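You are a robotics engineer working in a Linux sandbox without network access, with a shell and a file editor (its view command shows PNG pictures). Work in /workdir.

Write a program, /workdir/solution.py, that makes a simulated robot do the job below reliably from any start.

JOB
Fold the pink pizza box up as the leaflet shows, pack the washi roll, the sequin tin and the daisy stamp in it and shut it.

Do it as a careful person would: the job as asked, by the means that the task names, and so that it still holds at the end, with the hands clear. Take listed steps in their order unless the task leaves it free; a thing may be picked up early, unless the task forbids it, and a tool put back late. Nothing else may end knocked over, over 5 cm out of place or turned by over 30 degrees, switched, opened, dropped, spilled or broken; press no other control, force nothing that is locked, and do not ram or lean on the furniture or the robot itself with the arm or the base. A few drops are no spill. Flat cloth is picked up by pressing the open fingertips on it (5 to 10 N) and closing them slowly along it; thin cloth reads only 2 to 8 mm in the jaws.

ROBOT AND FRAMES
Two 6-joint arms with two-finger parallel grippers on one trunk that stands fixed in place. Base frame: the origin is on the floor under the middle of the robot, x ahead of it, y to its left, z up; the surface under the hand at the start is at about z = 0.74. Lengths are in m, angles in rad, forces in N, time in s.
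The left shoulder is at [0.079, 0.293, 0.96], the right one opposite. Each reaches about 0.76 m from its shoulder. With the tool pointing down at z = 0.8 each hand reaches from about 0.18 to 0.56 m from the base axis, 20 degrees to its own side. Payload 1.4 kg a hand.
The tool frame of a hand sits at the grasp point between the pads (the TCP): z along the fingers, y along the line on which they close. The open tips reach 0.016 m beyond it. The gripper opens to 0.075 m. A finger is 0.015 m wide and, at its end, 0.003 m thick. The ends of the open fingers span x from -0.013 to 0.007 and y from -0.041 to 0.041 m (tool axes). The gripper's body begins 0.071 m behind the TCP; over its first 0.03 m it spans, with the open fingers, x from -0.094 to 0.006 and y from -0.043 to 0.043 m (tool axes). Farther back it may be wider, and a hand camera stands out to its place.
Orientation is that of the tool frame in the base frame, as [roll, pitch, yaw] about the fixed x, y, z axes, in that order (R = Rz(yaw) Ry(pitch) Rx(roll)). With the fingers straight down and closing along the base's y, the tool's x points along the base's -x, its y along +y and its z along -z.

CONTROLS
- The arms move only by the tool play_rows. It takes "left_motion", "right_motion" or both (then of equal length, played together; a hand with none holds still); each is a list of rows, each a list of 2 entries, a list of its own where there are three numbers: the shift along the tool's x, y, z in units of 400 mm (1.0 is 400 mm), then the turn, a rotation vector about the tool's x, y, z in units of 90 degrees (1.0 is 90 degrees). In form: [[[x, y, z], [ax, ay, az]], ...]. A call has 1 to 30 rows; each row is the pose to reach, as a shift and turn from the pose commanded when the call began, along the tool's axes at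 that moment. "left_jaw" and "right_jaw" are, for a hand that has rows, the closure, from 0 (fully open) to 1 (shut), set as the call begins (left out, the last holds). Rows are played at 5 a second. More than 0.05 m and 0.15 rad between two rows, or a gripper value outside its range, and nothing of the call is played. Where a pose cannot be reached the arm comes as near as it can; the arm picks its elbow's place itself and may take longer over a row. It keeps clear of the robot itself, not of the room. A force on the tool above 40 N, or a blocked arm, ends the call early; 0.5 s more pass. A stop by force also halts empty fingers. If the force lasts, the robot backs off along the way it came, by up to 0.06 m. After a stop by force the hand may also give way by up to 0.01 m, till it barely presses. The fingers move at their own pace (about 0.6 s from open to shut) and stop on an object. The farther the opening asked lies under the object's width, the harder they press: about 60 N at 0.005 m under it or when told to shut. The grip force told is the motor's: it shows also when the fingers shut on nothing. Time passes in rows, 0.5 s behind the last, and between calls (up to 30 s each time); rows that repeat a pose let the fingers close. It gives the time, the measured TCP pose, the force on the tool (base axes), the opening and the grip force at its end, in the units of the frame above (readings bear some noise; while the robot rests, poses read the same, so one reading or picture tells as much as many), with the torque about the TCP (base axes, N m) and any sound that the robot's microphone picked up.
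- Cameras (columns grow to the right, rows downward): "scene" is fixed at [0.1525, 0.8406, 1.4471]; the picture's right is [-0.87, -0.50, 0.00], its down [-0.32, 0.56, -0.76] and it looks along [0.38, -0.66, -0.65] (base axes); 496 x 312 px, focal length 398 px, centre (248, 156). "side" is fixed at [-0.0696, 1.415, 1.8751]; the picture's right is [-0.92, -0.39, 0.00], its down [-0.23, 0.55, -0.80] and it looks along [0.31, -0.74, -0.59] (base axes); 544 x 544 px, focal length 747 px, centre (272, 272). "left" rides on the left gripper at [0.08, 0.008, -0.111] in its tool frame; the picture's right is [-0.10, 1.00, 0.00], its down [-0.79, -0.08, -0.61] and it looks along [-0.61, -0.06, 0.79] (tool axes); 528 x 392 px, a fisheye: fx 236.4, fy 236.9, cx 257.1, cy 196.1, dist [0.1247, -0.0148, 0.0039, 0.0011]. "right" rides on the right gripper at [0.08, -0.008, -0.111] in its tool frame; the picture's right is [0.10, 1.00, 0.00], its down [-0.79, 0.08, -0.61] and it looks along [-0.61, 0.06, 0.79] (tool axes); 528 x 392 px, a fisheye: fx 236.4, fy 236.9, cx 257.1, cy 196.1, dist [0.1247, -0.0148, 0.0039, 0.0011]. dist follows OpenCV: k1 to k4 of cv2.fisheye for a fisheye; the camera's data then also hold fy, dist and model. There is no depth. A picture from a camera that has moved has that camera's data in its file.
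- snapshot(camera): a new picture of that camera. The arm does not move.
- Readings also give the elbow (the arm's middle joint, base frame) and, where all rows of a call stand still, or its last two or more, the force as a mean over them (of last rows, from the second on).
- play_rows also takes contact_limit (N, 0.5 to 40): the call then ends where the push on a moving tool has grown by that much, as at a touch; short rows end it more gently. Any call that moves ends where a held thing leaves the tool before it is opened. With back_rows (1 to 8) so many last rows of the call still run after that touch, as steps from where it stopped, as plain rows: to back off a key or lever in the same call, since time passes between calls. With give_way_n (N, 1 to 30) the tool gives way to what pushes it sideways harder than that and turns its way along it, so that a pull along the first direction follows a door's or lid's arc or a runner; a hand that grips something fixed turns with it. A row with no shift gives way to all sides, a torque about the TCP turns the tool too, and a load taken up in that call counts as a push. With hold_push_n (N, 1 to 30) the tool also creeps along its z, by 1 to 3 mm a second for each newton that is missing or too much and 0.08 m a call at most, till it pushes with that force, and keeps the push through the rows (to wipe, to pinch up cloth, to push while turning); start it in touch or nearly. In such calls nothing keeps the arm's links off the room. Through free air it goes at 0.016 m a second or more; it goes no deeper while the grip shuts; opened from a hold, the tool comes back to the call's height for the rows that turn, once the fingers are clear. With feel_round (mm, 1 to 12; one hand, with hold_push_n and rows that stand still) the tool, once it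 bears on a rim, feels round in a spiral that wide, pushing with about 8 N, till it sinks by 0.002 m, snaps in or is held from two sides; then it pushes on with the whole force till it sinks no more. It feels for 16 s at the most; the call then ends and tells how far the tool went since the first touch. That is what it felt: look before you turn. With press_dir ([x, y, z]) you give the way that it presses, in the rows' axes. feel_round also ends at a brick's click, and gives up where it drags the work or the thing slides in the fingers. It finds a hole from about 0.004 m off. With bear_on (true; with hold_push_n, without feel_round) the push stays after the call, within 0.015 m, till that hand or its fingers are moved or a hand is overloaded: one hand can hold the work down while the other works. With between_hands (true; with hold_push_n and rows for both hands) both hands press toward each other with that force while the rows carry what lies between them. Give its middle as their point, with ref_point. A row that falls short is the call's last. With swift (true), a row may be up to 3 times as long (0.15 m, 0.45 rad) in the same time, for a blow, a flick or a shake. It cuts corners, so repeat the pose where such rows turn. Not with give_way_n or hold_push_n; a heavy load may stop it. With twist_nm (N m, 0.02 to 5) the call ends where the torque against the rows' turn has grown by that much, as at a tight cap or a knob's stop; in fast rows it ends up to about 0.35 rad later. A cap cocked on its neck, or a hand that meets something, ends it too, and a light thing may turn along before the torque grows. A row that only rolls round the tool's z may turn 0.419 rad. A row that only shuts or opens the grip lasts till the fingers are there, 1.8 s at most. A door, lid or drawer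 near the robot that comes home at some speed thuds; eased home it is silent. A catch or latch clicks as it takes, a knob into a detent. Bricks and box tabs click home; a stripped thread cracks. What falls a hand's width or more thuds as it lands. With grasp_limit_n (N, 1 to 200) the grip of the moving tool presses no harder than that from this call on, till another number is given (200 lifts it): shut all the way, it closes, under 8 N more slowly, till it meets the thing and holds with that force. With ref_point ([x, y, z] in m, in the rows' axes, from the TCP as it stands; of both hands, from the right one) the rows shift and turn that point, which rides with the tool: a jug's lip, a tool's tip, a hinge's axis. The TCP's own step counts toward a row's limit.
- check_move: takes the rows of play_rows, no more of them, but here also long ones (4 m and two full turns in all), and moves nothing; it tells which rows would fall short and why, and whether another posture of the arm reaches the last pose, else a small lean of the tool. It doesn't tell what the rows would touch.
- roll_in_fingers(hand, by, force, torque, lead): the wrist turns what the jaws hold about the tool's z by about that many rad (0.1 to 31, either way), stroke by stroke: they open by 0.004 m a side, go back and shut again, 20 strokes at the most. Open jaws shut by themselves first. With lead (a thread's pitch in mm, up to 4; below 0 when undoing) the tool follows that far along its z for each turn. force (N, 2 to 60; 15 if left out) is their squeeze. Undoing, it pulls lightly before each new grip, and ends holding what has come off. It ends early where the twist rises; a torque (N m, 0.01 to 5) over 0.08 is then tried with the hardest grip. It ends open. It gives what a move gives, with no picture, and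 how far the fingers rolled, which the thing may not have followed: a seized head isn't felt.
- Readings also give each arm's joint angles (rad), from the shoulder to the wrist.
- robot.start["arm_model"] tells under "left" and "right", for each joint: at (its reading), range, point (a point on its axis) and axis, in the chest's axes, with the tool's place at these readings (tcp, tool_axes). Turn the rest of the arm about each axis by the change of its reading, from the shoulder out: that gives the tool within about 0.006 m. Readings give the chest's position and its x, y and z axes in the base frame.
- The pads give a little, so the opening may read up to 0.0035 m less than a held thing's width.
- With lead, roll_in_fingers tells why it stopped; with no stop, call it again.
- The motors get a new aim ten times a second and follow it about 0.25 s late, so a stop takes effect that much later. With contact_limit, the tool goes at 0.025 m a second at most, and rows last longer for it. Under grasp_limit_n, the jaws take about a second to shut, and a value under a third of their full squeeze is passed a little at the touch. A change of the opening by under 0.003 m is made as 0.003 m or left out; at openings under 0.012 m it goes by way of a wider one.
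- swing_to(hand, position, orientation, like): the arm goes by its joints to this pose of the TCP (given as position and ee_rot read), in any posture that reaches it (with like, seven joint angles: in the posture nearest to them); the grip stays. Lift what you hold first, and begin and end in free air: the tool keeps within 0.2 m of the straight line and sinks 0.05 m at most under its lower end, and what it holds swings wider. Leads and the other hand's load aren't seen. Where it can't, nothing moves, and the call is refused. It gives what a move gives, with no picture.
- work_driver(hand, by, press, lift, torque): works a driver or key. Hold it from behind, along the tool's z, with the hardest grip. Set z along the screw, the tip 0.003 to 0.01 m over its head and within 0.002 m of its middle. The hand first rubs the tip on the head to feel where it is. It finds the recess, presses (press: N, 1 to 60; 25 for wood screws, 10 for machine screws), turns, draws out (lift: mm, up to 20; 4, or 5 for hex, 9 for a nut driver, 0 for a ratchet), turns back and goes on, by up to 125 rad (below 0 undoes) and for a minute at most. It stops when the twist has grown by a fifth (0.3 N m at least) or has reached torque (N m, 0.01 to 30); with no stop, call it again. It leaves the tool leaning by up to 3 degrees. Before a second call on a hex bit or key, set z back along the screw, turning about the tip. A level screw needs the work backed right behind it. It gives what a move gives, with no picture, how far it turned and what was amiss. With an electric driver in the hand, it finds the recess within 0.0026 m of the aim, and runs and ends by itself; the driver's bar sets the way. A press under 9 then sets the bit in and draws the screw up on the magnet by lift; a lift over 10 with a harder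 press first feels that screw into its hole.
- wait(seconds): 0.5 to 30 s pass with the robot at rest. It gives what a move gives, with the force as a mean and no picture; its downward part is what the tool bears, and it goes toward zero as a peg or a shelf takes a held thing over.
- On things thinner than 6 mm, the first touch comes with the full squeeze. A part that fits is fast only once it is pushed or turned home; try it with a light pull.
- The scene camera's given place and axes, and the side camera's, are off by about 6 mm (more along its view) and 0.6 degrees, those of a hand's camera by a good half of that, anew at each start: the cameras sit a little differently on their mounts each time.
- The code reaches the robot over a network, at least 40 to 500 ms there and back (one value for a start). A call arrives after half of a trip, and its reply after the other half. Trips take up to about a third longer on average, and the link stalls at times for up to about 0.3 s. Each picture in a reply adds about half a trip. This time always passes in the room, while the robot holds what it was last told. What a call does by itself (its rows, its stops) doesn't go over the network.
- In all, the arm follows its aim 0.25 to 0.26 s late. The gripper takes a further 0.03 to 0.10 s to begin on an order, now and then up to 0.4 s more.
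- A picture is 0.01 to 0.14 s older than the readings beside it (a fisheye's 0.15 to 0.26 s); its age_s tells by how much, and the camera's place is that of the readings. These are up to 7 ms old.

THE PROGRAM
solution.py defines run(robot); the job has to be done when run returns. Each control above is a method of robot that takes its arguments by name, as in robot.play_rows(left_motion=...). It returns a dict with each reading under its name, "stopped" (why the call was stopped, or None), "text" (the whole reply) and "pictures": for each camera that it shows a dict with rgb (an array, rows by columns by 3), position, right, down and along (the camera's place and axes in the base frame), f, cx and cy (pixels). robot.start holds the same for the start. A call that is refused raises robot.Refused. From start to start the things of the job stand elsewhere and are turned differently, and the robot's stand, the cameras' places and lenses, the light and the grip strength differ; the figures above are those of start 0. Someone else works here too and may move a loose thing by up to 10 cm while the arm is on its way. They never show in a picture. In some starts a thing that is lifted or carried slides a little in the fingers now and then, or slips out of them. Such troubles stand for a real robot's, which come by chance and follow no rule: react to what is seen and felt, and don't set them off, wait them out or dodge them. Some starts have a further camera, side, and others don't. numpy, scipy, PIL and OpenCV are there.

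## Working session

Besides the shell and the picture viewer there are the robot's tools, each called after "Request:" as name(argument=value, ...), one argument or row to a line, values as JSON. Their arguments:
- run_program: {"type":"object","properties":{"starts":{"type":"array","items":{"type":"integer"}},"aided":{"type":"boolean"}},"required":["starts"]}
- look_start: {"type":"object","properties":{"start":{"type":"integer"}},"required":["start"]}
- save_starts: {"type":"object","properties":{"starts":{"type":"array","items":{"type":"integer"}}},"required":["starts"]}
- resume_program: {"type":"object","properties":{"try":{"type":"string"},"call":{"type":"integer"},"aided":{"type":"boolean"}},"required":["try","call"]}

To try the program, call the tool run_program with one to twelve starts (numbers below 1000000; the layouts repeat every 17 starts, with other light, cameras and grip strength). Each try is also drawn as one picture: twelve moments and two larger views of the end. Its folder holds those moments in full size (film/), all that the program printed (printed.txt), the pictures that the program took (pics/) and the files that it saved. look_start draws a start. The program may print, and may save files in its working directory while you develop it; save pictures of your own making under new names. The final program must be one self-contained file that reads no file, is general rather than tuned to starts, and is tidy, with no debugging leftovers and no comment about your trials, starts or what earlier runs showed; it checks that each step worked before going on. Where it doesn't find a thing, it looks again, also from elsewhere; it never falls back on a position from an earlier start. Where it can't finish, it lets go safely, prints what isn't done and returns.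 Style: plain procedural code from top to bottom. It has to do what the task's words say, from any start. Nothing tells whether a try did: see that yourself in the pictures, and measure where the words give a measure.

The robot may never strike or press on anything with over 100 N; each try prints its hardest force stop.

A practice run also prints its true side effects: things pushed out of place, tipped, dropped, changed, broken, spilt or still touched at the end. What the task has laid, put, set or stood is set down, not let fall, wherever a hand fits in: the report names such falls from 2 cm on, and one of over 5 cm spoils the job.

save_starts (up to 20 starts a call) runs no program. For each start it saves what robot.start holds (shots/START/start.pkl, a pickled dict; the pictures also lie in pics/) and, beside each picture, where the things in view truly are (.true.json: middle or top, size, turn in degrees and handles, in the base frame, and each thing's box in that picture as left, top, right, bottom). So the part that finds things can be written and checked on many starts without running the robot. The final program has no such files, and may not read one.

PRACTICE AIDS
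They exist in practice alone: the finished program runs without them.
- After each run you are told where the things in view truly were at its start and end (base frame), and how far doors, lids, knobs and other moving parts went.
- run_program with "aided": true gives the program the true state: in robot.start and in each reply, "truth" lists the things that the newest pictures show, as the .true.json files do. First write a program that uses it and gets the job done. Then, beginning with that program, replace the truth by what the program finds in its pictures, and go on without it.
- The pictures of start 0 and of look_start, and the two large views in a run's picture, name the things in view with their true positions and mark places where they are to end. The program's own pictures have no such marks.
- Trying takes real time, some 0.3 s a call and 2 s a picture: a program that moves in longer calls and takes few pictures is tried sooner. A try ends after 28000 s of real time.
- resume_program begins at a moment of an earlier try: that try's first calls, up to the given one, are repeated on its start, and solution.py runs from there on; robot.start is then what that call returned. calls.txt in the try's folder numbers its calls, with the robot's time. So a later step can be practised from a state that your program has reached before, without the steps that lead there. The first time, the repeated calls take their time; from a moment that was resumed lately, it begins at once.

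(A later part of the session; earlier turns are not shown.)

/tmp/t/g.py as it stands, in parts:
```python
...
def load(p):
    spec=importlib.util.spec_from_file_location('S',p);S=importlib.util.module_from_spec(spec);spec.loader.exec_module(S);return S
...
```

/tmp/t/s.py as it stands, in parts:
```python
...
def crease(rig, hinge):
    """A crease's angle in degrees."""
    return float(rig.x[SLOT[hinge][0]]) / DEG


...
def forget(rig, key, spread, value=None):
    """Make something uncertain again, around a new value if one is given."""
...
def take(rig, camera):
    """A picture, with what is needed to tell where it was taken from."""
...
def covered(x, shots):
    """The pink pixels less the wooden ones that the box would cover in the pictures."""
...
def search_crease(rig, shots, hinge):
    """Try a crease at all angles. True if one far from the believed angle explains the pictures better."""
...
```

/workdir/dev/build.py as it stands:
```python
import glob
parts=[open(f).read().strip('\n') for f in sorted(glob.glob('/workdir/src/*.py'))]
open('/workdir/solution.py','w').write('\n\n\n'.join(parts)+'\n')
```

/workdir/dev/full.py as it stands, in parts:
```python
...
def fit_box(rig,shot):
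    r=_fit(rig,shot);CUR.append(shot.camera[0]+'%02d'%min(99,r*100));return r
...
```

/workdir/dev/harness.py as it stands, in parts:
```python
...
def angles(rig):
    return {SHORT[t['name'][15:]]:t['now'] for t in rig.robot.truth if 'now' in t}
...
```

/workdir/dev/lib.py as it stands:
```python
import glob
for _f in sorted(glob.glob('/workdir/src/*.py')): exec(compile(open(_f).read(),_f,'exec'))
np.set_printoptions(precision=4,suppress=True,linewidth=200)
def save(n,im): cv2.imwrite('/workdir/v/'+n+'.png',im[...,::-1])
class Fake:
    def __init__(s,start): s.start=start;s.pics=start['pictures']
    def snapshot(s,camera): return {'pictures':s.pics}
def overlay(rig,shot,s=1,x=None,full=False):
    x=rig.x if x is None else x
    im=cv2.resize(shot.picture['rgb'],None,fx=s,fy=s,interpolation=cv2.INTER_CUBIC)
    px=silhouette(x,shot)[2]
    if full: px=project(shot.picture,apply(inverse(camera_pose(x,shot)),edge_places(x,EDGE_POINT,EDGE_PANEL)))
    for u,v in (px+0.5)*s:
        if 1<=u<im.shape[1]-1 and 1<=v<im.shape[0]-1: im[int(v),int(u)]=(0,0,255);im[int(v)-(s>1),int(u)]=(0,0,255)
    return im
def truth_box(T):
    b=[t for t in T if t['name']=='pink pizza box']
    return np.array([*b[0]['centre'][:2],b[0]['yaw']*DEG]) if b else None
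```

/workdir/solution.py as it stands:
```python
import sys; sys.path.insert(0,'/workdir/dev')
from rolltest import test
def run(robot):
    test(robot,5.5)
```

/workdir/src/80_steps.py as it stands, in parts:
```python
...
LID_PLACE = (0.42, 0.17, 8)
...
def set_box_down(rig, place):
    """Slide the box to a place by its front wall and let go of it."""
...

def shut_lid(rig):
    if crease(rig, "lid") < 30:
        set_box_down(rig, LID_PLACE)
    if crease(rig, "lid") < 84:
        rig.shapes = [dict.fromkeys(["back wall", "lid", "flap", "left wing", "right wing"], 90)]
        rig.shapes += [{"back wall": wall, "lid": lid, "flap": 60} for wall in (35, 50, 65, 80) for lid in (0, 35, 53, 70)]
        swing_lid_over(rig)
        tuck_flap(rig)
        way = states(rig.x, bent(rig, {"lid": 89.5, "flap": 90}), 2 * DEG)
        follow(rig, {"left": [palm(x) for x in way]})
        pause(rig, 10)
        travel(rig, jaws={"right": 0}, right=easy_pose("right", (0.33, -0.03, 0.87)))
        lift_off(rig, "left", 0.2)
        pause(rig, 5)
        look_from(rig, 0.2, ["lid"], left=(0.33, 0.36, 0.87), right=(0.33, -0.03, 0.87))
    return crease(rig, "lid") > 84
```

```bash
cd /workdir && ls runs/105_start82 | head; tail -32 runs/105_start82/printed.txt | cut -c1-260; cat dev/full.py
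```

```text
calls.txt
film
film.png
log.pkl
mark_00.pkl
mark_01.pkl
mark_02.pkl
mark_03.pkl
mark_04.pkl
mark_05.pkl
all steps done | retries: 1
import sys,pickle,glob,inspect,io,contextlib,traceback
import lib
from harness import *
import harness
class Spy2(Spy):
    def __getattr__(s,name):
        def f(**kw):
            s.n+=1
            fr=sys._getframe(1);st=[]
            while fr:
                if '/src/' in fr.f_code.co_filename: st.append((fr.f_code.co_name,fr.f_lineno))
                fr=fr.f_back
            e=dict(n=s.n,name=name,kw=kw,stack=st[::-1],rig=packrig(s.rig) if s.rig else None,r={})
            s.log.append(e)
            try: r=getattr(s.r,name)(**kw)
            except s.Refused as x:
                e['refused']=str(x);raise
            if 'truth' in r: s.truth=r['truth']
            s.t=r.get('time',s.t)
            odd=[k+': '+str(r[k])[:150] for k in r if not k.startswith(('left_','right_','chest','left joints','right joints')) and k not in ('time','text','pictures','truth','taken','stops so far') and r[k] is not None]
            if odd: print('   [%d]'%s.n,odd)
            e['r']={k:v for k,v in r.items() if k!='text'}
            return r
        return f
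harness.Spy=Spy2
_fit=lib.fit_box;_all=lib.fit_all;SH=[];CUR=[]
def fit_box(rig,shot):
    r=_fit(rig,shot);CUR.append(shot.camera[0]+'%02d'%min(99,r*100));return r
def fit_all(rig,shots,creases,search=None):
    r=_all(rig,shots,creases,search);SH.append(''.join(CUR)+('' if r else '!'));CUR.clear();return r
lib.fit_box=fit_box;lib.fit_all=fit_all
def dev_run(robot,resume=None,stop=None,tries=None):
    if tries: lib.TRIES=tries
    open('src.py','w').write('\n\n'.join(open(f).read() for f in sorted(glob.glob('/workdir/src/*.py'))))
    out=open('trace.txt','w')
    rig=None
    with contextlib.redirect_stdout(out):
        rig=begin(robot,resume and (resume[0],'%02d'%resume[1]))
        res='all steps done'
        try:
            for k,(what,step) in enumerate(lib.STEPS):
                if resume and k<=resume[1]: continue
                ok=lib.do_step(rig,what,step)
                tell(rig,f'#{k} {what}:');print('      fits',' '.join(SH));SH.clear()
                d=packrig(rig);d['n']=rig.robot.n;pickle.dump(d,open('mark_%02d.pkl'%k,'wb'))
                if not ok:
                    res='FAILED '+what;lib.withdraw(rig);break
                if stop is not None and k>=stop: break
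        except Exception:
            res='CRASH '+traceback.format_exc()[-600:];print(res)
        finally: finish(rig)
    out.close()
    print(res,'| retries:',sum(l.startswith('Tried') for l in open('trace.txt')))
```

```bash
cd /workdir && tail -12 runs/105_start82/trace.txt | cut -c1-400; python3 - <<'E'
import sys,pickle; sys.path.insert(0,'/workdir/dev')
from harness import *
L=pickle.load(open('/workdir/runs/105_start82/log.pkl','rb'))
truth=[]
for e in L:
    r=e['r'];truth=r.get('truth',truth)
    names=[x[0] for x in e['stack']]
    if 'shut_lid' in names:
        rig=SimpleNamespace(**e['rig']);rig.reply=r;rig.robot=SimpleNamespace(truth=truth)
        a=angles(rig)
        print(e['n'],e['name'],'>'.join(names[2:5]),{k:round(v) for k,v in a.items() if k in('bw','lid','flap','Lw','Rw','fl')},'est',[round(crease(rig,h)) for h in('back wall','lid','flap')],r.get('heard'),r.get('stopped'))
E
```

```text
      fits l83r63 l92r61
[359 971s] #13 fold the flap in: Ls=89 Rs=89 Lfe=90 Rfe=90 Lbe=88 Rbe=88 fw=90 top=89 in=92 bw=34 flap=65 box 429,181,9 est+4+1-0
      fits l77r40 l78r55
[386 1036s] #14 pack the washi roll: Ls=89 Rs=89 Lfe=90 Rfe=90 Lbe=88 fw=89 top=88 in=91 Lw=89 Rw=90 flap=65 box 348,152,12 est+2+1+0 wa(-4,38,11 e+3+2) se(121,-251,12 e+0+3) da(47,-268,13 e+2+3)
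      fits l91r71 l77r39
[406 1090s] #15 pack the sequin tin: Ls=89 Rs=89 Lfe=90 Rfe=90 Lbe=88 fw=89 top=88 in=91 Lw=89 Rw=90 flap=65 box 348,152,12 est+2+2+0 wa(-4,38,11 e+2+2) se(-27,-8,11 e+1+3) da(48,-268,13 e+2+3)
      fits l81r55
[426 1145s] #16 pack the daisy stamp: Ls=89 Rs=89 Lfe=90 Rfe=90 Lbe=88 fw=89 top=88 in=91 Lw=89 Rw=90 flap=65 box 348,152,12 est+2+1+0 wa(-4,38,11 e+3+1) se(-27,-8,11 e+2+2) da(29,-9,12 e-0+1)
      fits l89r76
Tried to shut the lid, but it didn't hold.
[488 1325s] #17 shut the lid: Ls=90 Lfe=90 Lbe=89 Rbe=89 fw=89 top=88 in=92 bw=88 lid=95 Lw=89 flap=84 box 418,169,9 est+2+2-0 wa(-5,37,11) se(-29,-9,11) da(28,-9,12)
      fits l76r52 l86r88l62r73l81r87 l84r79l65r62l83r69
427 play_rows set_box_down>hold_front>pinch {'flap': 65, 'bw': 33} est [33, 0, 64] None None
428 play_rows set_box_down>hold_front>pinch {'bw': 33, 'flap': 65} est [33, 0, 64] None None
429 play_rows set_box_down>hold_front>pinch {'bw': 33, 'flap': 65} est [33, 0, 64] None None
430 play_rows set_box_down>bend>follow {'bw': 33, 'flap': 65} est [33, 0, 64] None None
431 play_rows set_box_down>let_go>bear {'bw': 33, 'flap': 65} est [33, 0, 64] None None
432 play_rows set_box_down>let_go>set_jaw {'bw': 33, 'flap': 65} est [33, 0, 64] None None
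433 play_rows set_box_down>let_go>go {'bw': 33, 'flap': 65} est [33, 0, 64] None None
434 play_rows set_box_down>travel>follow {'flap': 65, 'Lw': 89, 'lid': 0, 'Rw': 90} est [33, 0, 64] None None
435 snapshot set_box_down>look>take {'flap': 65, 'Lw': 89, 'lid': 0, 'Rw': 90} est [33, 0, 64] None None
436 snapshot set_box_down>look>take {'flap': 65, 'Lw': 89, 'lid': 0, 'Rw': 90} est [33, 0, 64] None None
437 play_rows swing_lid_over>travel>follow {'bw': 33, 'flap': 65} est [32, 1, 64] None None
438 play_rows swing_lid_over>go>follow {'bw': 33, 'flap': 65} est [32, 1, 64] None None
439 play_rows swing_lid_over>bear>follow {'bw': 33, 'flap': 65} est [32, 1, 64] None None
440 play_rows swing_lid_over>bear>follow {'bw': 33, 'flap': 65} est [32, 1, 64] None None
441 play_rows swing_lid_over>travel>follow {'flap': 65, 'lid': 0, 'Rw': 90, 'Lw': 89} est [24, 1, 64] None None
442 play_rows swing_lid_over>go>follow {'flap': 65, 'lid': 0, 'Rw': 90, 'Lw': 89} est [24, 1, 64] None None
443 play_rows swing_lid_over>sweep>follow {'lid': 6, 'flap': 65, 'Rw': 90, 'Lw': 89, 'bw': 89} est [24, 1, 64] None None
444 play_rows swing_lid_over>go>follow {'lid': 7, 'bw': 88, 'Rw': 90, 'Lw': 89, 'flap': 65} est [90, 1, 64] None None
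445 play_rows swing_lid_over>follow>play {'lid': 60, 'flap': 65, 'bw': 90, 'Rw': 90} est [90, 1, 64] None None
446 play_rows swing_lid_over>bear>follow {'lid': 60, 'flap': 65, 'bw': 90, 'Rw': 90} est [90, 60, 64] None None
447 play_rows swing_lid_over>bear>follow {'lid': 60, 'flap': 65, 'bw': 90, 'Rw': 90} est [90, 60, 64] None None
448 play_rows swing_lid_over>bear>follow {'lid': 60, 'flap': 65, 'bw': 90, 'Rw': 90} est [90, 60, 64] None None
449 play_rows swing_lid_over>go>follow {'lid': 60, 'bw': 90, 'flap': 65, 'Rw': 90, 'Lw': 89} est [90, 60, 64] None None
450 play_rows tuck_flap>go>follow {'lid': 61, 'flap': 65, 'bw': 90, 'Rw': 90, 'Lw': 89} est [90, 60, 64] None None
451 play_rows tuck_flap>go>follow {'flap': 65, 'lid': 61, 'bw': 90, 'Rw': 90, 'Lw': 89} est [90, 60, 64] None None
452 play_rows tuck_flap>follow>play {'flap': 100, 'lid': 80, 'bw': 90, 'Rw': 90} est [90, 60, 64] None None
453 play_rows tuck_flap>follow>play {'lid': 81, 'bw': 90, 'flap': 96, 'Rw': 90, 'Lw': 89} est [90, 80, 95] None None
454 play_rows follow>play>ask {'lid': 91, 'bw': 90, 'flap': 90, 'Rw': 90, 'Lw': 89} est [90, 80, 95] None None
455 wait pause>ask {'lid': 91, 'bw': 90, 'flap': 89, 'Rw': 90, 'Lw': 89} est [90, 80, 95] None None
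456 play_rows travel>follow>play {'lid': 91, 'bw': 90, 'Rw': 90, 'Lw': 89, 'flap': 89} est [90, 80, 95] None None
457 play_rows lift_off>bear>follow {'lid': 91, 'bw': 90, 'Rw': 90, 'Lw': 89, 'flap': 89} est [90, 80, 95] None None
458 play_rows lift_off>go>follow {'lid': 93, 'bw': 87, 'Rw': 90, 'Lw': 89, 'flap': 87} est [90, 80, 95] None None
459 wait pause>ask {'lid': 93, 'bw': 87, 'Rw': 90, 'Lw': 89, 'flap': 87} est [90, 80, 95] None None
460 play_rows look_from>travel>follow {'bw': 87, 'flap': 87, 'lid': 93, 'Lw': 89} est [90, 80, 95] None None
461 snapshot look_from>look>take {'bw': 87, 'flap': 87, 'lid': 93, 'Lw': 89} est [90, 80, 95] None None
462 snapshot look_from>look>take {'bw': 87, 'flap': 87, 'lid': 93, 'Lw': 89} est [90, 80, 95] None None
463 play_rows swing_lid_over>travel>follow {'flap': 87, 'lid': 93, 'Rw': 90, 'Lw': 89} est [92, 83, 58] None None
464 play_rows swing_lid_over>go>follow {'flap': 87, 'lid': 93, 'Lw': 89, 'Rw': 90} est [92, 83, 58] None None
465 play_rows swing_lid_over>bear>follow {'flap': 87, 'lid': 93, 'Lw': 89, 'Rw': 90} est [92, 83, 58] None None
466 play_rows swing_lid_over>bear>follow {'flap': 87, 'lid': 93, 'Lw': 89, 'Rw': 90} est [92, 83, 58] None None
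467 play_rows swing_lid_over>travel>follow {'lid': 93, 'flap': 87, 'bw': 87, 'Rw': 90} est [84, 83, 58] None None
468 play_rows swing_lid_over>go>follow {'flap': 87, 'lid': 93, 'Lw': 89, 'Rw': 90} est [84, 83, 58] None None
469 play_rows swing_lid_over>sweep>follow {'lid': 93, 'flap': 87, 'bw': 87, 'Rw': 90, 'Lw': 89} est [84, 83, 58] None None
470 play_rows swing_lid_over>go>follow {'lid': 95, 'flap': 84, 'bw': 88, 'Rw': 90} est [90, 83, 58] None None
471 play_rows swing_lid_over>follow>play {'flap': 84, 'lid': 95, 'bw': 88, 'Rw': 90} est [90, 83, 58] None None
472 play_rows swing_lid_over>bear>follow {'flap': 84, 'lid': 95, 'bw': 88, 'Rw': 90} est [90, 60, 58] None None
473 play_rows swing_lid_over>bear>follow {'flap': 84, 'lid': 95, 'bw': 88, 'Rw': 90} est [90, 60, 58] None None
474 play_rows swing_lid_over>bear>follow {'flap': 84, 'lid': 95, 'bw': 88, 'Rw': 90} est [90, 60, 58] None None
475 play_rows swing_lid_over>go>follow {'lid': 95, 'bw': 88, 'Rw': 90, 'flap': 84, 'Lw': 89} est [90, 60, 58] None None
476 play_rows tuck_flap>go>follow {'lid': 95, 'bw': 88, 'Rw': 90, 'Lw': 89} est [90, 60, 58] None None
477 play_rows tuck_flap>go>follow {'lid': 95, 'bw': 88, 'flap': 84, 'Rw': 90, 'Lw': 89} est [90, 60, 58] None None
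478 play_rows tuck_flap>follow>play {'lid': 95, 'flap': 84, 'bw': 88, 'Rw': 90} est [90, 60, 58] None None
479 play_rows tuck_flap>follow>play {'lid': 95, 'bw': 88, 'flap': 84, 'Rw': 90} est [90, 80, 95] None None
480 play_rows follow>play>ask {'lid': 95, 'bw': 88, 'flap': 84, 'Rw': 90, 'Lw': 89} est [90, 80, 95] None None
481 wait pause>ask {'lid': 95, 'bw': 88, 'Rw': 90, 'flap': 84, 'Lw': 89} est [90, 80, 95] None None
482 play_rows travel>follow>play {'lid': 95, 'bw': 88, 'Rw': 90, 'Lw': 89, 'flap': 84} est [90, 80, 95] None None
483 play_rows lift_off>bear>follow {'lid': 95, 'bw': 88, 'Rw': 90, 'Lw': 89, 'flap': 84} est [90, 80, 95] None None
484 play_rows lift_off>go>follow {'lid': 95, 'bw': 88, 'Rw': 90, 'Lw': 89} est [90, 80, 95] None None
485 wait pause>ask {'lid': 95, 'bw': 88, 'Rw': 90, 'Lw': 89} est [90, 80, 95] None None
486 play_rows look_from>travel>follow {'bw': 88, 'flap': 84, 'lid': 95, 'Lw': 89} est [90, 80, 95] None None
487 snapshot look_from>look>take {'bw': 88, 'flap': 84, 'lid': 95, 'Lw': 89} est [90, 80, 95] None None
488 snapshot look_from>look>take {'bw': 88, 'flap': 84, 'lid': 95, 'Lw': 89} est [90, 80, 95] None None
```

```bash
cd /workdir && cat src/62_look.py; cat dev/relook.py
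```

```text
# ---------------------------------------------------------------- looking

CELL = 0.004
MOST_BENT = 92


def holds_front(rig):
    """Whether the right hand pinches the finished front wall."""
    return rig.jaw["right"] == 1 and 0.005 < rig.reply["right_finger_gap"] < 0.012


def face_points(x):
    """Points spread evenly over all panels, in the box's frame."""
    panels = panel_poses(dict(zip(HINGES, x[HINGE_SLOTS])))
    grid = np.mgrid[-120:121:12, -163:281:12, :1].reshape(3, -1).T * MM
    points = []
    for name, outline in OUTLINES.items():
        contour = outline[:, :2].astype(np.float32)
        points += [apply(panels[name], p) for p in grid if cv2.pointPolygonTest(contour, tuple(p[:2]), False) >= 0]
    return np.array(points)


def box_votes(x, shot, places):
    """For places in the room: 1 where the picture shows pink there, -1 where it shows wood, else 0."""
    seen = apply(inverse(camera_pose(x, shot)), places)
    return np.nan_to_num(sample(shot.votes, project(shot.picture, seen))) * (seen[..., 2] > 0.02)


def search_box(rig, shots, reach, swing):
    """Try all places within a reach and a turn of the believed one, and take the one that is most pink."""
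    here, points = rig.x[SLOT["box"]].copy(), face_points(rig.x)
    half, margin = int(reach / CELL), int(0.33 / CELL)
    steps = np.arange(-half - margin, half + margin + 1) * CELL
    grid = np.stack(np.meshgrid(here[0] + steps, here[1] + steps, [TABLE], indexing="ij"), -1)[:, :, 0]
    levels = np.round(points[:, 2] / 0.008).astype(int)
    maps = {level: sum(box_votes(rig.x, shot, grid + Z * level * 0.008) for shot in shots).astype(np.float32)
            for level in set(levels)}
    best = (-np.inf, here)
    for yaw in here[2] + np.arange(-swing, swing + 1e-6, 2.5 * DEG):
        cells = np.round(points @ turn(Z, yaw).T / CELL).astype(int) + margin
        total = sum(maps[level][i:i + 2 * half + 1, j:j + 2 * half + 1] for level, (i, j, _) in zip(levels, cells))
        i, j = np.unravel_index(total.argmax(), total.shape)
        if total[i, j] > best[0]:
            best = (total[i, j], [here[0] + (i - half) * CELL, here[1] + (j - half) * CELL, yaw])
    if best[0] > 0.2 * len(points):
        forget(rig, "box", [0.008, 0.008, 0.05], best[1])


def covered(x, shots):
    """The pink pixels less the wooden ones that the box would cover in the pictures."""
    places, total = edge_places(x, EDGE_POINT, EDGE_PANEL), 0
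    for shot in shots:
        pixels = np.clip(project(shot.picture, apply(inverse(camera_pose(x, shot)), places)), -2000, 2000)
        mask = np.zeros(shot.votes.shape, np.uint8)
        for number in range(len(PANELS)):
            cv2.fillPoly(mask, [np.round(pixels[EDGE_PANEL == number]).astype(np.int32)], 1)
        total += shot.votes[mask > 0].sum()
    return total


def search_crease(rig, shots, hinge):
    """Try a crease at all angles. True if one far from the believed angle explains the pictures better."""
    believed = crease(rig, hinge)
    best = max(range(0, MOST_BENT + 1, 4), key=lambda angle: covered(bent(rig, {hinge: angle}), shots) - 5 * abs(angle - believed))
    if abs(best - believed) > 8:
        forget(rig, hinge, 4 * DEG, best * DEG)
    return abs(best - believed) > 8


def fit_all(rig, shots, creases, search=None):
    """Fit the box in pictures, with some creases in doubt, perhaps after a search (its reach and turn).

    Where a step has named shapes that the box may have taken, the best is kept. Nothing is learnt unless it fits well."""
    guesses = []
    for shape in rig.shapes or [{}]:
        guess = SimpleNamespace(x=rig.x.copy(), cov=rig.cov.copy())
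        for hinge, angle in shape.items():
            forget(guess, hinge, (1.5 if angle == 90 else 6) * DEG, angle * DEG)
        if search:
            search_box(guess, shots, *search)
        guesses.append(guess)
    guesses = sorted(guesses, key=lambda guess: covered(guess.x, shots))[-3:]
    for guess in guesses:
        guess.shares = [fit_box(guess, shot) for shot in shots]
        if any([search_crease(guess, shots, hinge) for hinge in creases]):
            guess.shares = [fit_box(guess, shot) for shot in shots]
    best = max(guesses, key=lambda guess: sum(guess.shares))
    if max(best.shares) < (0.36 if holds_front(rig) else 0.5):
        return False
    rig.x, rig.cov, rig.shapes = best.x, best.cov, []
    rig.x[HINGE_SLOTS] = np.clip(rig.x[HINGE_SLOTS], -3 * DEG, MOST_BENT * DEG)
    return True


def look(rig, *cameras, creases=(), moved=0.004):
    """Find the box in new pictures: where it is believed to be or, failing that, round about."""
    loosen(rig, "box", np.array([1, 1, 6]) * moved)
    for hinge in creases:
        loosen(rig, hinge, 4 * DEG)
    shots = [take(rig, camera) for camera in cameras]
    if moved < 0.02 and fit_all(rig, shots, creases):
        return
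    shots += [take(rig, camera) for camera in rig.fixed_cameras if camera not in cameras]
    if not fit_all(rig, shots, creases, (0.14, 0.8)):
        raise Trouble("the box wasn't where it was looked for")


def look_from(rig, height=0.14, creases=(), moved=0.004, **places):
    """Open the hands, take them to some places and find the box with their cameras."""
    travel(rig, height, {hand: 0 for hand in places}, **{hand: easy_pose(hand, at) for hand, at in places.items()})
    look(rig, *places, creases=creases, moved=moved)


def find_box(rig, creases=()):
    """Search the whole table for the box, with the hands out of the way and then from other places."""
    forget(rig, "floor", 0.1 * DEG, 0)
    for left, right in (((0.3, 0.45, 0.95), (0.3, -0.2, 0.95)), ((0.3, 0.3, 1.02), (0.3, -0.05, 1.02))):
        travel(rig, 0.21, {"left": 0, "right": 0}, left=easy_pose("left", left, 0), right=easy_pose("right", right, 0))
        shots = [take(rig, camera) for camera in (*rig.fixed_cameras, *HANDS)]
        rig.x[SLOT["box"]] = 0.42, 0.18, 0
        if fit_all(rig, shots, creases, (0.3, np.pi)):
            return True
    raise Trouble("the box is nowhere to be seen")


def learn_arms(rig):
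    """Show each hand's camera the box from several postures, which tells that arm's errors."""
    for hand in ("right", "left"):
        for tilt, roll, height in ((20, 0, 0.16), (30, -60, 0.10), (35, 50, 0.08), (25, 0, 0.07)):
            middle = box_pose(rig.x)[:3, 3]
            out = middle - arm_base(hand)
            spot = middle - unit(out * [1, 1, 0]) * max(0.06, np.hypot(out[0], out[1]) - 0.52)
            spot[0] = max(spot[0], 0.3)
            travel(rig, 0.07, **{hand: easy_pose(hand, spot + Z * height, tilt, roll)})
            if height > 0.15:
                fit_fingertips(rig, take(rig, hand))
            look(rig, hand, moved=0)
        travel(rig, **{hand: parked(hand)})
    return True
import sys,glob,pickle; sys.path.insert(0,'/workdir/dev')
from harness import *
import lib
# relook.py RUN n1,n2,.. [creases] : refit logged snapshots and draw them
d=glob.glob(f'/workdir/runs/{sys.argv[1]}*')[0]
L={e['n']:e for e in pickle.load(open(d+'/log.pkl','rb'))};ns=[int(a) for a in sys.argv[2].split(',')]
creases=sys.argv[3].split(',') if len(sys.argv)>3 else []
rig=SimpleNamespace(**L[ns[0]]['rig'])
class R:
    def snapshot(s,camera): return [L[n]['r'] for n in ns if L[n]['kw']['camera']==camera][0]
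rig.robot=R()
shots=[take(rig,L[n]['kw']['camera']) for n in ns]
def st(): return ' '.join(f'{h[:7]}={crease(rig,h):.0f}' for h in HINGES)+' '+str(rig.x[SLOT['box']]*[1e3,1e3,1/DEG])
print('before',st())
top=[overlay(rig,s) for s in shots]
for s in shots: print(s.camera,'share',fit_box(rig,s))
print(st())
for c in creases: print(c,search_crease(rig,shots,c),crease(rig,c))
if creases:
    for s in shots: print(s.camera,'share',fit_box(rig,s))
print('after',st())
bot=[overlay(rig,s) for s in shots]
H=max(i.shape[0] for i in top)
pad=lambda i:np.pad(i,((0,H-i.shape[0]),(0,0),(0,0)))
save('a',np.vstack([np.hstack([pad(i) for i in r]) for r in (top,bot)]))
```

```bash
cd /workdir && cat src/50_see.py; cat src/20_state.py
```

```text
# ---------------------------------------------------------------- seeing

OPEN_TIPS = np.array([[0.006, -0.0386, 0], [0.006, 0.0386, 0]])


def project(picture, points):
    """Pixels of points given in the camera's frame."""
    x, y, z = np.moveaxis(points, -1, 0)
    if picture.get("model") == "fisheye":
        off = np.hypot(x, y) + 1e-12
        scale = fisheye_radius(picture, np.arctan2(off, z)) / off
    else:
        scale = 1 / np.maximum(z, 1e-6)
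    return np.stack([picture["cx"] + picture["f"] * x * scale,
                     picture["cy"] + picture.get("fy", picture["f"]) * y * scale], -1)


def fisheye_radius(picture, angle):
    return angle * np.polyval([*picture["dist"][::-1], 1], angle ** 2)


def rays(picture, pixels):
    """Directions, in the camera's frame, through pixels."""
    x = (pixels[..., 0] - picture["cx"]) / picture["f"]
    y = (pixels[..., 1] - picture["cy"]) / picture.get("fy", picture["f"])
    off = np.hypot(x, y) + 1e-12
    if picture.get("model") == "fisheye":
        angles = np.linspace(0, 1.6, 800)
        angle = np.interp(off, fisheye_radius(picture, angles), angles)
    else:
        angle = np.arctan(off)
    return np.stack([x / off * np.sin(angle), y / off * np.sin(angle), np.cos(angle)], -1)


def take(rig, camera):
    """A picture, with what is needed to tell where it was taken from."""
    shot = SimpleNamespace(camera=camera, picture=ask(rig, "snapshot", camera=camera)["pictures"][camera])
    if camera in HANDS:
        shot.arm = read_joints(rig, camera), rig.heading[camera], rig.push[camera]
        shot.mount = rig.mount[camera]
    shot.rgb = shot.picture["rgb"].astype(np.float32) + 2
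    shot.pink = np.log(shot.rgb[..., 2] / shot.rgb[..., 1])
    shot.red = np.log(shot.rgb[..., 0] / shot.rgb[..., 1])
    shot.bright = np.log(shot.rgb.mean(-1))
    magenta = gaussian_filter(shot.pink + shot.red, 1)
    card, wood = (magenta > 0.2) & (shot.pink < 0.2), (magenta < -0.04) & (shot.pink < -0.18)
    shot.votes = (shot.bright > 3.8) * (1.0 * card - wood)
    return shot


def camera_pose(x, shot):
    if shot.camera in HANDS:
        return true_tip(x, shot.camera, *shot.arm) @ shot.mount @ nudge(x[SLOT[shot.camera, "mount"]])
    return given_camera(shot.picture) @ nudge(x[SLOT[shot.camera]])


def camera_slots(shot):
    if shot.camera in HANDS:
        return np.concatenate([SLOT[shot.camera, name] for name in ARM_ERRORS])
    return SLOT[shot.camera]


def sample(image, pixels):
    return map_coordinates(image, [pixels[..., 1], pixels[..., 0]], order=1, cval=np.nan)


def slopes(function, x, slots):
    """A function's value and its derivatives by some of the unknowns."""
    value = function(x)
    matrix = np.zeros((len(value), len(x)))
    for slot in slots:
        moved = x.copy()
        moved[slot] += 1e-6
        matrix[:, slot] = (function(moved) - value) / 1e-6
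    return value, matrix


def kalman(x, cov, matrix, misses, weights):
    """Update with misses = measured - predicted, each weighed by one over its variance."""
    information = (matrix * weights[:, None]).T @ matrix
    cov = np.linalg.solve(np.eye(len(x)) + cov @ information, cov)
    cov = (cov + cov.T) / 2
    return x + cov @ matrix.T @ (weights * misses), cov


def find_fingertip(shot, near):
    """The pixel of the dark point of a finger, or None."""
    u, v = np.round(near).astype(int) - (18, 16)
    window = cv2.resize(np.exp(shot.bright[v:v + 40, u:u + 36]), None, fx=4, fy=4, interpolation=cv2.INTER_CUBIC)
    dark, light = np.percentile(window[-40:], 10), np.median(window[:60])
    if light < 1.8 * dark:
        return None
    _, labels, stats, _ = cv2.connectedComponentsWithStats((window < (dark + light) / 2).astype(np.uint8))
    rows, columns = np.nonzero(labels == 1 + stats[1:, cv2.CC_STAT_AREA].argmax())
    top = rows < rows.min() + 8
    if rows.min() == 0 or np.ptp(columns[top]) > 32:
        return None
    return np.array([u + (columns[top].mean() + 0.5) / 4 - 0.5, v + rows.min() / 4 - 0.5])


def fit_fingertips(rig, shot):
    """Learn from the open fingers how the hand's camera sits. True if both tips were seen."""
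    slot = SLOT[shot.camera, "mount"]

    def pixels(x):
        return project(shot.picture, apply(inverse(shot.mount @ nudge(x[slot])), OPEN_TIPS)).ravel()

    expected, matrix = slopes(pixels, rig.x, slot)
    found = [find_fingertip(shot, near) for near in expected.reshape(2, 2)]
    if any(tip is None for tip in found):
        return False
    rig.x, rig.cov = kalman(rig.x, rig.cov, matrix, np.ravel(found) - expected, np.full(4, 0.5 ** -2))
    return True


def edge_places(x, points, which):
    stack = np.array(list(placed_panels(x).values()))[which]
    return np.einsum("nij,nj->ni", stack[:, :3, :3], points) + stack[:, :3, 3]


def silhouette(x, shot):
    """The edge samples on the box's outline in a picture: panel, point, pixel, outward normal, free width."""
    camera, panels = camera_pose(x, shot), placed_panels(x)
    back = inverse(camera)
    rots = np.array(list(panels.values()))[EDGE_PANEL, :3, :3]
    places = edge_places(x, EDGE_POINT, EDGE_PANEL)
    along = np.einsum("nij,nj->ni", rots, EDGE_ALONG)
    across = np.cross(along, places - camera[:3, 3])
    across /= np.linalg.norm(across, axis=1)[:, None]
    across *= np.sign((across * np.cross(along, rots[:, :, 2])).sum(1))[:, None]
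    points = EDGE_POINT + np.outer(np.sign((across * rots[:, :, 2]).sum(1)), Z) * BOARD / 2
    places = edge_places(x, points, EDGE_PANEL)
    pixels = project(shot.picture, apply(back, places))
    ahead = project(shot.picture, apply(back, places + along * 1e-4)) - pixels
    normals = np.c_[ahead[:, 1], -ahead[:, 0]] / (np.linalg.norm(ahead, axis=1)[:, None] + 1e-12)
    normals *= np.sign((normals * (project(shot.picture, apply(back, places + across * 1e-4)) - pixels)).sum(1))[:, None]
    height, width = shot.pink.shape
    keep = (pixels > 3).all(1) & (pixels < (width - 4, height - 4)).all(1) & (apply(back, places)[:, 2] > 0.02)
    for offset in (0.7, 2.5, 5):
        ways = rays(shot.picture, pixels + offset * normals) @ camera[:3, :3].T
        keep &= first_hit(panels, camera[:3, 3], ways)[1] < 0
    return EDGE_PANEL[keep], points[keep], pixels[keep], normals[keep]


def find_edges(shot, pixels, normals, reach):
    """How far along each normal the pink ends (nan where it doesn't)."""
    steps = np.arange(-reach.max() - 3, reach.max() + 3.1, 0.5)
    line = pixels[:, None] + steps[:, None] * normals[:, None]
    sideways = np.c_[normals[:, 1], -normals[:, 0]][:, None]
    pink, red, bright = (sum(sample(image, line + k * sideways) for k in (-1.5, 0, 1.5)) / 3
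                         for image in (shot.pink, shot.red, shot.bright))
    fall = (pink[:, :-4] - pink[:, 4:])[:, 4:-4]
    steps = steps[6:-6]
    plausible = ((bright[:, 12:] > bright[:, :-12] - 0.7) & (bright[:, :-12] > bright[:, 12:] - 1.3)
                 & (red[:, :-12] > red[:, 12:] - 0.03) & (np.abs(steps) <= reach[:, None]))
    score = np.nan_to_num(np.where(plausible, fall, 0)) * (1 - 0.3 * (steps / reach[:, None]) ** 2)
    rows, best = np.arange(len(pixels)), np.clip(score.argmax(1), 1, len(steps) - 2)
    a, b, c = fall[rows, best - 1], fall[rows, best], fall[rows, best + 1]
    peak = (score[rows, best] > 0.08) & (b >= a) & (b >= c)
    return np.where(peak, steps[best] + 0.25 * (a - c) / (a - 2 * b + c - 1e-9), np.nan)


def fit_box(rig, shot):
    """Update the filter from the box's outline in a picture. Gives the share of the outline in view that fitted."""
    slots = np.concatenate([camera_slots(shot), SLOT["box"], HINGE_SLOTS])
    x, cov = rig.x, rig.cov
    for widest in (36, 24, 14, 8, 5, 3, 3):
        which, points, pixels, normals = silhouette(x, shot)
        if len(pixels) < 10:
            return 0.0

        def outward(state):
            seen = apply(inverse(camera_pose(state, shot)), edge_places(state, points, which))
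            return (project(shot.picture, seen) * normals).sum(1)

        _, matrix = slopes(outward, x, slots)
        reach = np.clip(3 * np.sqrt(np.einsum("ni,ij,nj->n", matrix, rig.cov, matrix)), 3, widest)
        offsets = find_edges(shot, pixels, normals, reach)
        found = np.isfinite(offsets)
        misses = np.nan_to_num(offsets) + matrix @ (x - rig.x)
        left = np.nan_to_num(offsets)
        for scale in (0.5, 0.3, 0.2):
            weights = found / (1 + (left / np.maximum(scale * reach, 0.7)) ** 2) ** 2 / (0.6 + reach / 8) ** 2
            x, cov = kalman(rig.x, rig.cov, matrix, misses, weights)
            left = misses - matrix @ (x - rig.x)
    fitted, in_view = found & (np.abs(left) < 1.2), np.abs(sample(shot.votes, pixels - 2.5 * normals)) > 0.5
    share = fitted.sum() / max((fitted | in_view).sum(), 0.5 * len(fitted), 60)
    if share > 0.3:
        rig.x, rig.cov = x, cov
    return share
# ---------------------------------------------------------------- what is known
# One Kalman filter holds each arm's errors, the fixed cameras' errors, the box's place and its creases.

HINGES = ["left side", "right side", "left front ear", "right front ear", "left back ear", "right back ear",
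          "front wall", "wall top", "inner wall", "back wall", "lid", "left wing", "right wing", "flap", "floor"]
ARM_ERRORS = {
    "zero": ([0, 0, 0, 0, 0, 0], [0.015, 0.015, 0.015, 0.025, 0.025, 0.025]),
    "sag": ([0.001, 0.0007, 0.0013, 0.006, 0.018, 0.005], [1e-5, 0.0006, 0.001, 0.005, 0.012, 0.005]),
    "base": ([0] * 6, [0.004] * 3 + [0.008] * 3),
    "mount": ([0] * 6, [0.003] * 3 + [0.006] * 3),
    "drift": ([0] * 6, [0.0012] * 3 + [0.003] * 3)}
UNKNOWNS = {(hand, name): prior for hand in HANDS for name, prior in ARM_ERRORS.items()}
UNKNOWNS.update({camera: ([0] * 6, [0.007] * 3 + [0.011] * 3) for camera in ("scene", "side")})
UNKNOWNS["box"] = ([0] * 3, [0.02, 0.02, 0.1])
UNKNOWNS.update({hinge: ([0], [0.1 * DEG]) for hinge in HINGES})
ENDS = np.cumsum([len(mean) for mean, _ in UNKNOWNS.values()])
SLOT = {key: np.arange(end - len(mean), end) for (key, (mean, _)), end in zip(UNKNOWNS.items(), ENDS)}
HINGE_SLOTS = np.concatenate([SLOT[hinge] for hinge in HINGES])


def read_tcp(reply, hand):
    return pose(reply[hand + "_position"], Rotation.from_euler("xyz", reply[hand + "_ee_rot"]).as_matrix())


def given_camera(picture):
    return pose(picture["position"], np.array([picture["right"], picture["down"], picture["along"]]).T)


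def new_rig(robot):
    start = robot.start
    rig = SimpleNamespace(robot=robot, reply=start, ordered={}, heading={}, mount={}, aim={}, jaw={}, push={}, things={},
                          shapes=[], clicks=0)
    rig.x = np.concatenate([mean for mean, _ in UNKNOWNS.values()]).astype(float)
    rig.cov = np.diag(np.concatenate([spread for _, spread in UNKNOWNS.values()]) ** 2)
    rig.fixed_cameras = [name for name in ("scene", "side") if name in start["pictures"]]
    for hand in HANDS:
        rig.ordered[hand] = read_tcp(start, hand)
        rig.heading[hand] = np.zeros(6)
        rig.jaw[hand] = 0.0
        rig.push[hand] = np.zeros(3)
        rig.mount[hand] = TIP_TO_TCP @ inverse(rig.ordered[hand]) @ given_camera(start["pictures"][hand])
        rig.aim[hand] = tip_pose(rig, hand)
    return rig


def read_joints(rig, hand):
    return joints_for(hand, read_tcp(rig.reply, hand) @ inverse(TIP_TO_TCP))


def base_error(x, hand):
    about = pose(arm_base(hand))
    return about @ nudge(x[SLOT[hand, "base"]]) @ inverse(about)


def joint_error(x, hand, q, heading, push):
    load = weight_torques(hand, q) - jacobian(hand, q).T @ push
    return x[SLOT[hand, "zero"]] + x[SLOT[hand, "sag"]] * load - BACKLASH * heading


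def true_tip(x, hand, q, heading, push):
    tip = base_error(x, hand) @ forward(hand, q + joint_error(x, hand, q, heading, push))
    drift = x[SLOT[hand, "drift"]]
    return pose(tip[:3, 3] + drift[:3], spin(drift[3:]) @ tip[:3, :3])


def tip_pose(rig, hand):
    """Where the fingertips truly are."""
    return true_tip(rig.x, hand, read_joints(rig, hand), rig.heading[hand], rig.push[hand])


def motor_angles(rig, hand, tip, push):
    """What the joints read when the fingertips truly have this pose."""
    drift = rig.x[SLOT[hand, "drift"]]
    tip = pose(tip[:3, 3] - drift[:3], spin(-drift[3:]) @ tip[:3, :3])
    q = joints_for(hand, inverse(base_error(rig.x, hand)) @ tip)
    return q - joint_error(rig.x, hand, q, 0, push)


def box_pose(x):
    """The box's frame: on the table under the middle of its floor, y toward the lid."""
    px, py, yaw = x[SLOT["box"]]
    return pose((px, py, TABLE), turn(Z, yaw))


def crease(rig, hinge):
    """A crease's angle in degrees."""
    return float(rig.x[SLOT[hinge][0]]) / DEG


def on_box(rig, x, y, z):
    """The place in the room of a point given in mm in the box's frame."""
    return apply(box_pose(rig.x), np.array([x, y, z]) * MM)


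def bent(rig, angles, place=None):
    """The unknowns with some creases at other angles, and perhaps the box at another place (angles in degrees)."""
    x = rig.x.copy()
    for hinge, angle in angles.items():
        x[SLOT[hinge]] = angle * DEG
    if place is not None:
        x[SLOT["box"]] += way_to(rig, place)
    return x


def way_to(rig, place):
    """Shift and shortest turn from where the box lies to a place (x, y, yaw in degrees)."""
    way = np.array(place) * (1, 1, DEG) - rig.x[SLOT["box"]]
    way[2] = (way[2] + np.pi) % (2 * np.pi) - np.pi
    return way


def forget(rig, key, spread, value=None):
    """Make something uncertain again, around a new value if one is given."""
    slot = SLOT[key]
    rig.cov[slot, :] = 0
    rig.cov[:, slot] = 0
    rig.cov[slot, slot] = np.square(spread)
    if value is not None:
        rig.x[slot] = value


def loosen(rig, key, spread):
    rig.cov[SLOT[key], SLOT[key]] += np.square(spread)


def fade_drift(rig, hand, keep):
    """What a picture showed of an arm's leftover error holds less the farther the arm moves."""
    slot = SLOT[hand, "drift"]
    rig.x[slot] *= keep
    rig.cov[slot, :] *= keep
    rig.cov[:, slot] *= keep
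    loosen(rig, (hand, "drift"), np.array(ARM_ERRORS["drift"][1]) * np.sqrt(1 - keep ** 2))
```

```bash
cd /workdir && cat > dev/lidcheck.py <<'E'
import sys,glob,pickle,copy; sys.path.insert(0,'/workdir/dev')
from harness import *
import lib
verbose=len(sys.argv)==2 and '_' in sys.argv[1]
for d in sorted(sum([glob.glob(f'/workdir/runs/{a}*') for a in sys.argv[1:]],[])):
    try:LL=pickle.load(open(d+'/log.pkl','rb'))
    except Exception: continue
    L={e['n']:e for e in LL}
    ns=[e['n'] for e in LL if e['name']=='snapshot' and [x[0] for x in e['stack']][1:4]==['shut_lid','look_from','look']]
    if len(ns)<2: continue
    ns=ns[:2]
    rig=SimpleNamespace(**copy.deepcopy(L[ns[0]]['rig']))
    rig.reply=L[ns[0]-1]['r']
    class R:
        def snapshot(s,camera): return [L[n]['r'] for n in ns if L[n]['kw']['camera']==camera][0]
    rig.robot=R()
    shots=[take(rig,L[n]['kw']['camera']) for n in ns]
    st=lambda g:' '.join(f'{h[:4]}={crease(g,h):.0f}' for h in ('back wall','lid','flap','left wing'))
    out=[]
    for shape in rig.shapes:
        g=SimpleNamespace(x=rig.x.copy(),cov=rig.cov.copy())
        for h,a in shape.items(): forget(g,h,(1.5 if a==90 else 6)*DEG,a*DEG)
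        g.c=covered(g.x,shots);g.shape=shape;out.append(g)
    out=sorted(out,key=lambda g:g.c)[-3:]
    s=''
    for g in out:
        g.shares=[fit_box(g,sh) for sh in shots]
        a=st(g)
        if search_crease(g,shots,'lid'): g.shares=[fit_box(g,sh) for sh in shots];a+=' S '+st(g)
        s+=f" | {list(g.shape.values())[:2]} {a} {np.round(g.shares,2)} c{covered(g.x,shots):.0f}"
    print(d.split('/')[-1],s)
    if verbose: save('a',np.vstack([np.hstack([overlay(g,sh) for sh in shots]) for g in out[-2:]]))
E
python3 dev/lidcheck.py 105_start82; python3 dev/lidcheck.py 098 105_start80
```

```text
105_start82  | [80, 70] back=95 lid=83 flap=58 left=91 [0.87 0.88] c13391 | [65, 0] back=64 lid=-1 flap=60 left=91 [0.63 0.74] c11209 | [90, 90] back=90 lid=90 flap=90 left=90 [0.82 0.87] c13408
098_start46  | [80, 70] back=94 lid=84 flap=56 left=89 [0.63 0.86] c12892 | [65, 0] back=62 lid=-1 flap=62 left=89 [0.53 0.71] c11232 | [90, 90] back=89 lid=89 flap=90 left=90 [0.61 0.89] c12884
098_start47  | [35, 35] back=27 lid=44 flap=68 left=90 [0.51 0.72] c10056 | [65, 0] back=62 lid=2 flap=48 left=90 [0.87 0.56] c12214 | [90, 90] back=90 lid=90 flap=90 left=90 [0.86 0.97] c13026
098_start48  | [35, 35] back=34 lid=38 flap=63 left=89 [0.53 0.69] c10137 | [65, 0] back=62 lid=2 flap=51 left=89 [0.84 0.53] c12095 | [90, 90] back=90 lid=90 flap=90 left=90 [0.81 0.9 ] c13067
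098_start49  | [35, 35] back=31 lid=38 flap=66 left=88 [0.52 0.6 ] c11080 | [65, 0] back=62 lid=-1 flap=62 left=88 [0.83 0.59] c12886 | [90, 90] back=90 lid=90 flap=90 left=90 [0.84 0.76] c13900
098_start50  | [35, 35] back=29 lid=40 flap=69 left=90 [0.6  0.74] c11010 | [65, 0] back=61 lid=-1 flap=59 left=90 [0.93 0.73] c13278 | [90, 90] back=90 lid=90 flap=90 left=90 [0.94 0.86] c14082
098_start51  | [35, 35] back=34 lid=38 flap=61 left=89 [0.43 0.72] c10500 | [65, 0] back=63 lid=-0 flap=63 left=89 [0.67 0.75] c12697 | [90, 90] back=90 lid=90 flap=90 left=90 [0.76 0.83] c13887
098_start52  | [35, 35] back=30 lid=41 flap=71 left=89 [0.68 0.69] c12826 | [65, 0] back=61 lid=-0 flap=65 left=89 [0.8  0.68] c13486 | [90, 90] back=89 lid=89 flap=90 left=90 [0.82 0.86] c14202
098_start53  | [35, 35] back=32 lid=35 flap=62 left=90 [0.57 0.52] c11134 | [65, 0] back=66 lid=-5 flap=55 left=90 [0.81 0.54] c12889 | [90, 90] back=91 lid=90 flap=90 left=90 [0.81 0.84] c13634
098_start54  | [35, 35] back=24 lid=53 flap=66 left=91 [0.66 0.67] c9579 | [65, 0] back=62 lid=-1 flap=60 left=91 [0.91 0.76] c11865 | [90, 90] back=90 lid=90 flap=90 left=90 [0.93 0.9 ] c12745
098_start55  | [35, 35] back=32 lid=39 flap=63 left=91 [0.45 0.74] c10035 | [65, 0] back=64 lid=-7 flap=62 left=91 [0.58 0.78] c11329 | [90, 90] back=91 lid=90 flap=90 left=90 [0.76 0.96] c13724
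098_start56  | [35, 35] back=33 lid=36 flap=69 left=88 [0.53 0.66] c10402 | [65, 0] back=68 lid=-10 flap=49 left=88 S back=68 lid=-3 flap=49 left=88 [0.84 0.75] c11663 | [90, 90] back=91 lid=90 flap=90 left=90 [0.9  0.96] c12533
098_start57  | [35, 35] back=33 lid=38 flap=59 left=89 [0.49 0.73] c10876 | [65, 0] back=67 lid=-8 flap=57 left=89 [0.72 0.5 ] c12691 | [90, 90] back=91 lid=90 flap=90 left=90 [0.76 0.71] c13252
105_start80  | [80, 70] back=95 lid=83 flap=59 left=89 [0.68 0.82] c13101 | [65, 0] back=62 lid=-1 flap=60 left=89 [0.69 0.69] c12374 | [90, 90] back=89 lid=89 flap=90 left=90 [0.71 0.94] c13131
```

View /workdir/v/a.png

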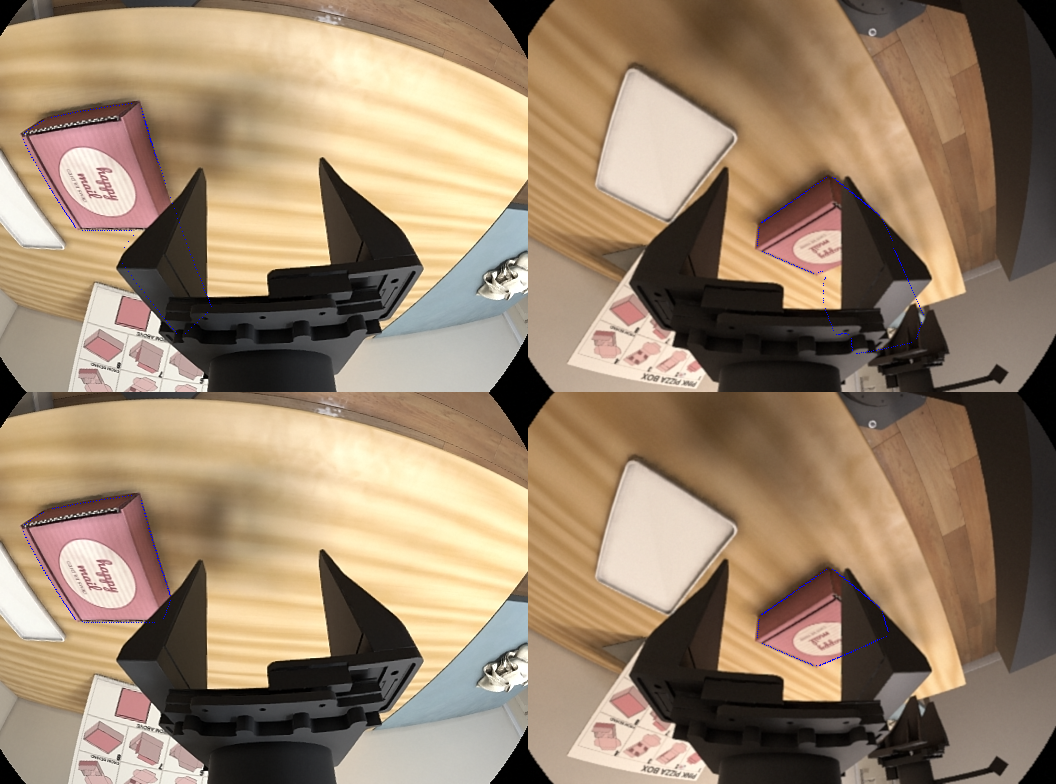

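```bash
cd /workdir && python3 - <<'E'
p='src/80_steps.py';s=open(p).read()
s=s.replace('''def shut_lid(rig):
    if crease(rig, "lid") < 30:
        set_box_down(rig, LID_PLACE)
    if crease(rig, "lid") < 84:
''','''def lid_is_down(rig):
    """Whether the lid lies level on the box. Only the tucked flap keeps it from springing up."""
    return crease(rig, "back wall") + crease(rig, "lid") > 173


def shut_lid(rig):
    if crease(rig, "lid") < 30:
        set_box_down(rig, LID_PLACE)
    if not lid_is_down(rig):
''')
s=s.replace('''    return crease(rig, "lid") > 84''','''    return lid_is_down(rig)''')
open(p,'w').write(s)
E
python3 dev/build.py && python3 -m pyflakes solution.py 2>&1 | head; python3 -c "import solution; print('ok')"; diff solution.py old/solution_104.py; cp solution.py old/solution_118.py; cp -r src old/src_118; md5sum solution.py; wc -l solution.py
```

```text
python3.13: No module named pyflakes
ok
1098c1098
<     go(rig, hand, placed(-12, 0, 0, 15), step=0.002, push=-4 * Z, rest=2)
---
>     go(rig, hand, placed(-12, 0, 0, 15), step=0.005, push=-4 * Z, rest=2)
1533,1535c1533
<     """With the right hand, push the inner wall over into the box.
< 
<     It gets past the ears only while the front wall stands upright and doesn't bear on them."""
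---
>     """With the right hand, push the inner wall over into the box."""
1544,1550d1541
<     def roll(marks, pull=0):
<         """Go through some marks with a further pull outward, and tell how far from the last the hand has stopped."""
<         for a, b in zip(marks, marks[1:]):
<             rows = np.linspace(a, b, 9)[1:]
<             follow(rig, {"right": [rolling(*row[:3]) for row in rows]}, {"right": rows[:, 3:] @ [inward, -Z] - pull * inward})
<         return tip_pose(rig, "right")[:3, 3] - rig.aim["right"][:3, 3]
< 
1552,1553c1543,1544
<     rising = [(50, 0, 35, 0, 0), (90, 0, 30, 0.5, 0), (90, 30, 25, 3.2, 2.8), (90, 60, 20, 2, 5)]
<     falling = [(90, 80, 12, -1.5, 6), (90, 100, 6, -3.5, 5.5), (90, 135, 0, -4, 4)]
---
>     marks = [(50, 0, 35, 0, 0), (90, 0, 30, 0.5, 0), (90, 30, 25, 3.2, 2.8), (90, 60, 20, 2, 5),
>              (90, 80, 12, -1.5, 6), (90, 100, 6, -3.5, 5.5), (90, 135, 0, -4, 4)]
1556,1565c1547,1552
<         rising = [(crease(rig, "front wall"), rolled, 35, 0, 0), (90, rolled, 8, 3.5, 2)]
<         falling = [(90, rolled + 8, 4, 1, 6), (90, 135, 0, -3, 5)]
<     travel(rig, 0.1, jaws={"right": jaw_for(gap)}, right=shifted(rolling(*rising[0][:3]), -0.03 * inward))
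<     go(rig, "right", rolling(*rising[0][:3]), step=0.008)
<     first = np.clip(-350 * (roll(rising) @ inward + 0.003), 0, 2)
<     for pull in (first, 0.4, -0.6, 1.5):
<         if roll([rising[-1], *falling], pull)[2] < 0.008:
<             return
<         roll([falling[-1], (*rising[-1][:3], 0, 3)], first)
<     raise Trouble("the inner wall caught on the ears")
---
>         marks = [(crease(rig, "front wall"), rolled, 35, 0, 0), (90, rolled, 8, 3.5, 2), (90, rolled + 8, 4, 1, 6), (90, 135, 0, -3, 5)]
>     travel(rig, 0.1, jaws={"right": jaw_for(gap)}, right=shifted(rolling(*marks[0][:3]), -0.03 * inward))
>     go(rig, "right", rolling(*marks[0][:3]), step=0.008)
>     for a, b in zip(marks, marks[1:]):
>         rows = np.linspace(a, b, 9)[1:]
>         follow(rig, {"right": [rolling(*row[:3]) for row in rows]}, {"right": rows[:, 3:] @ [inward, -Z]})
1788,1792d1774
< def lid_is_down(rig):
<     """Whether the lid lies level on the box. Only the tucked flap keeps it from springing up."""
<     return crease(rig, "back wall") + crease(rig, "lid") > 173
< 
< 
1796c1778
<     if not lid_is_down(rig):
---
>     if crease(rig, "lid") < 84:
1808c1790
<     return lid_is_down(rig)
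---
>     return crease(rig, "lid") > 84
ba3bf46e6607ab9a1fae70ea495cd15f  solution.py
1887 solution.py
```

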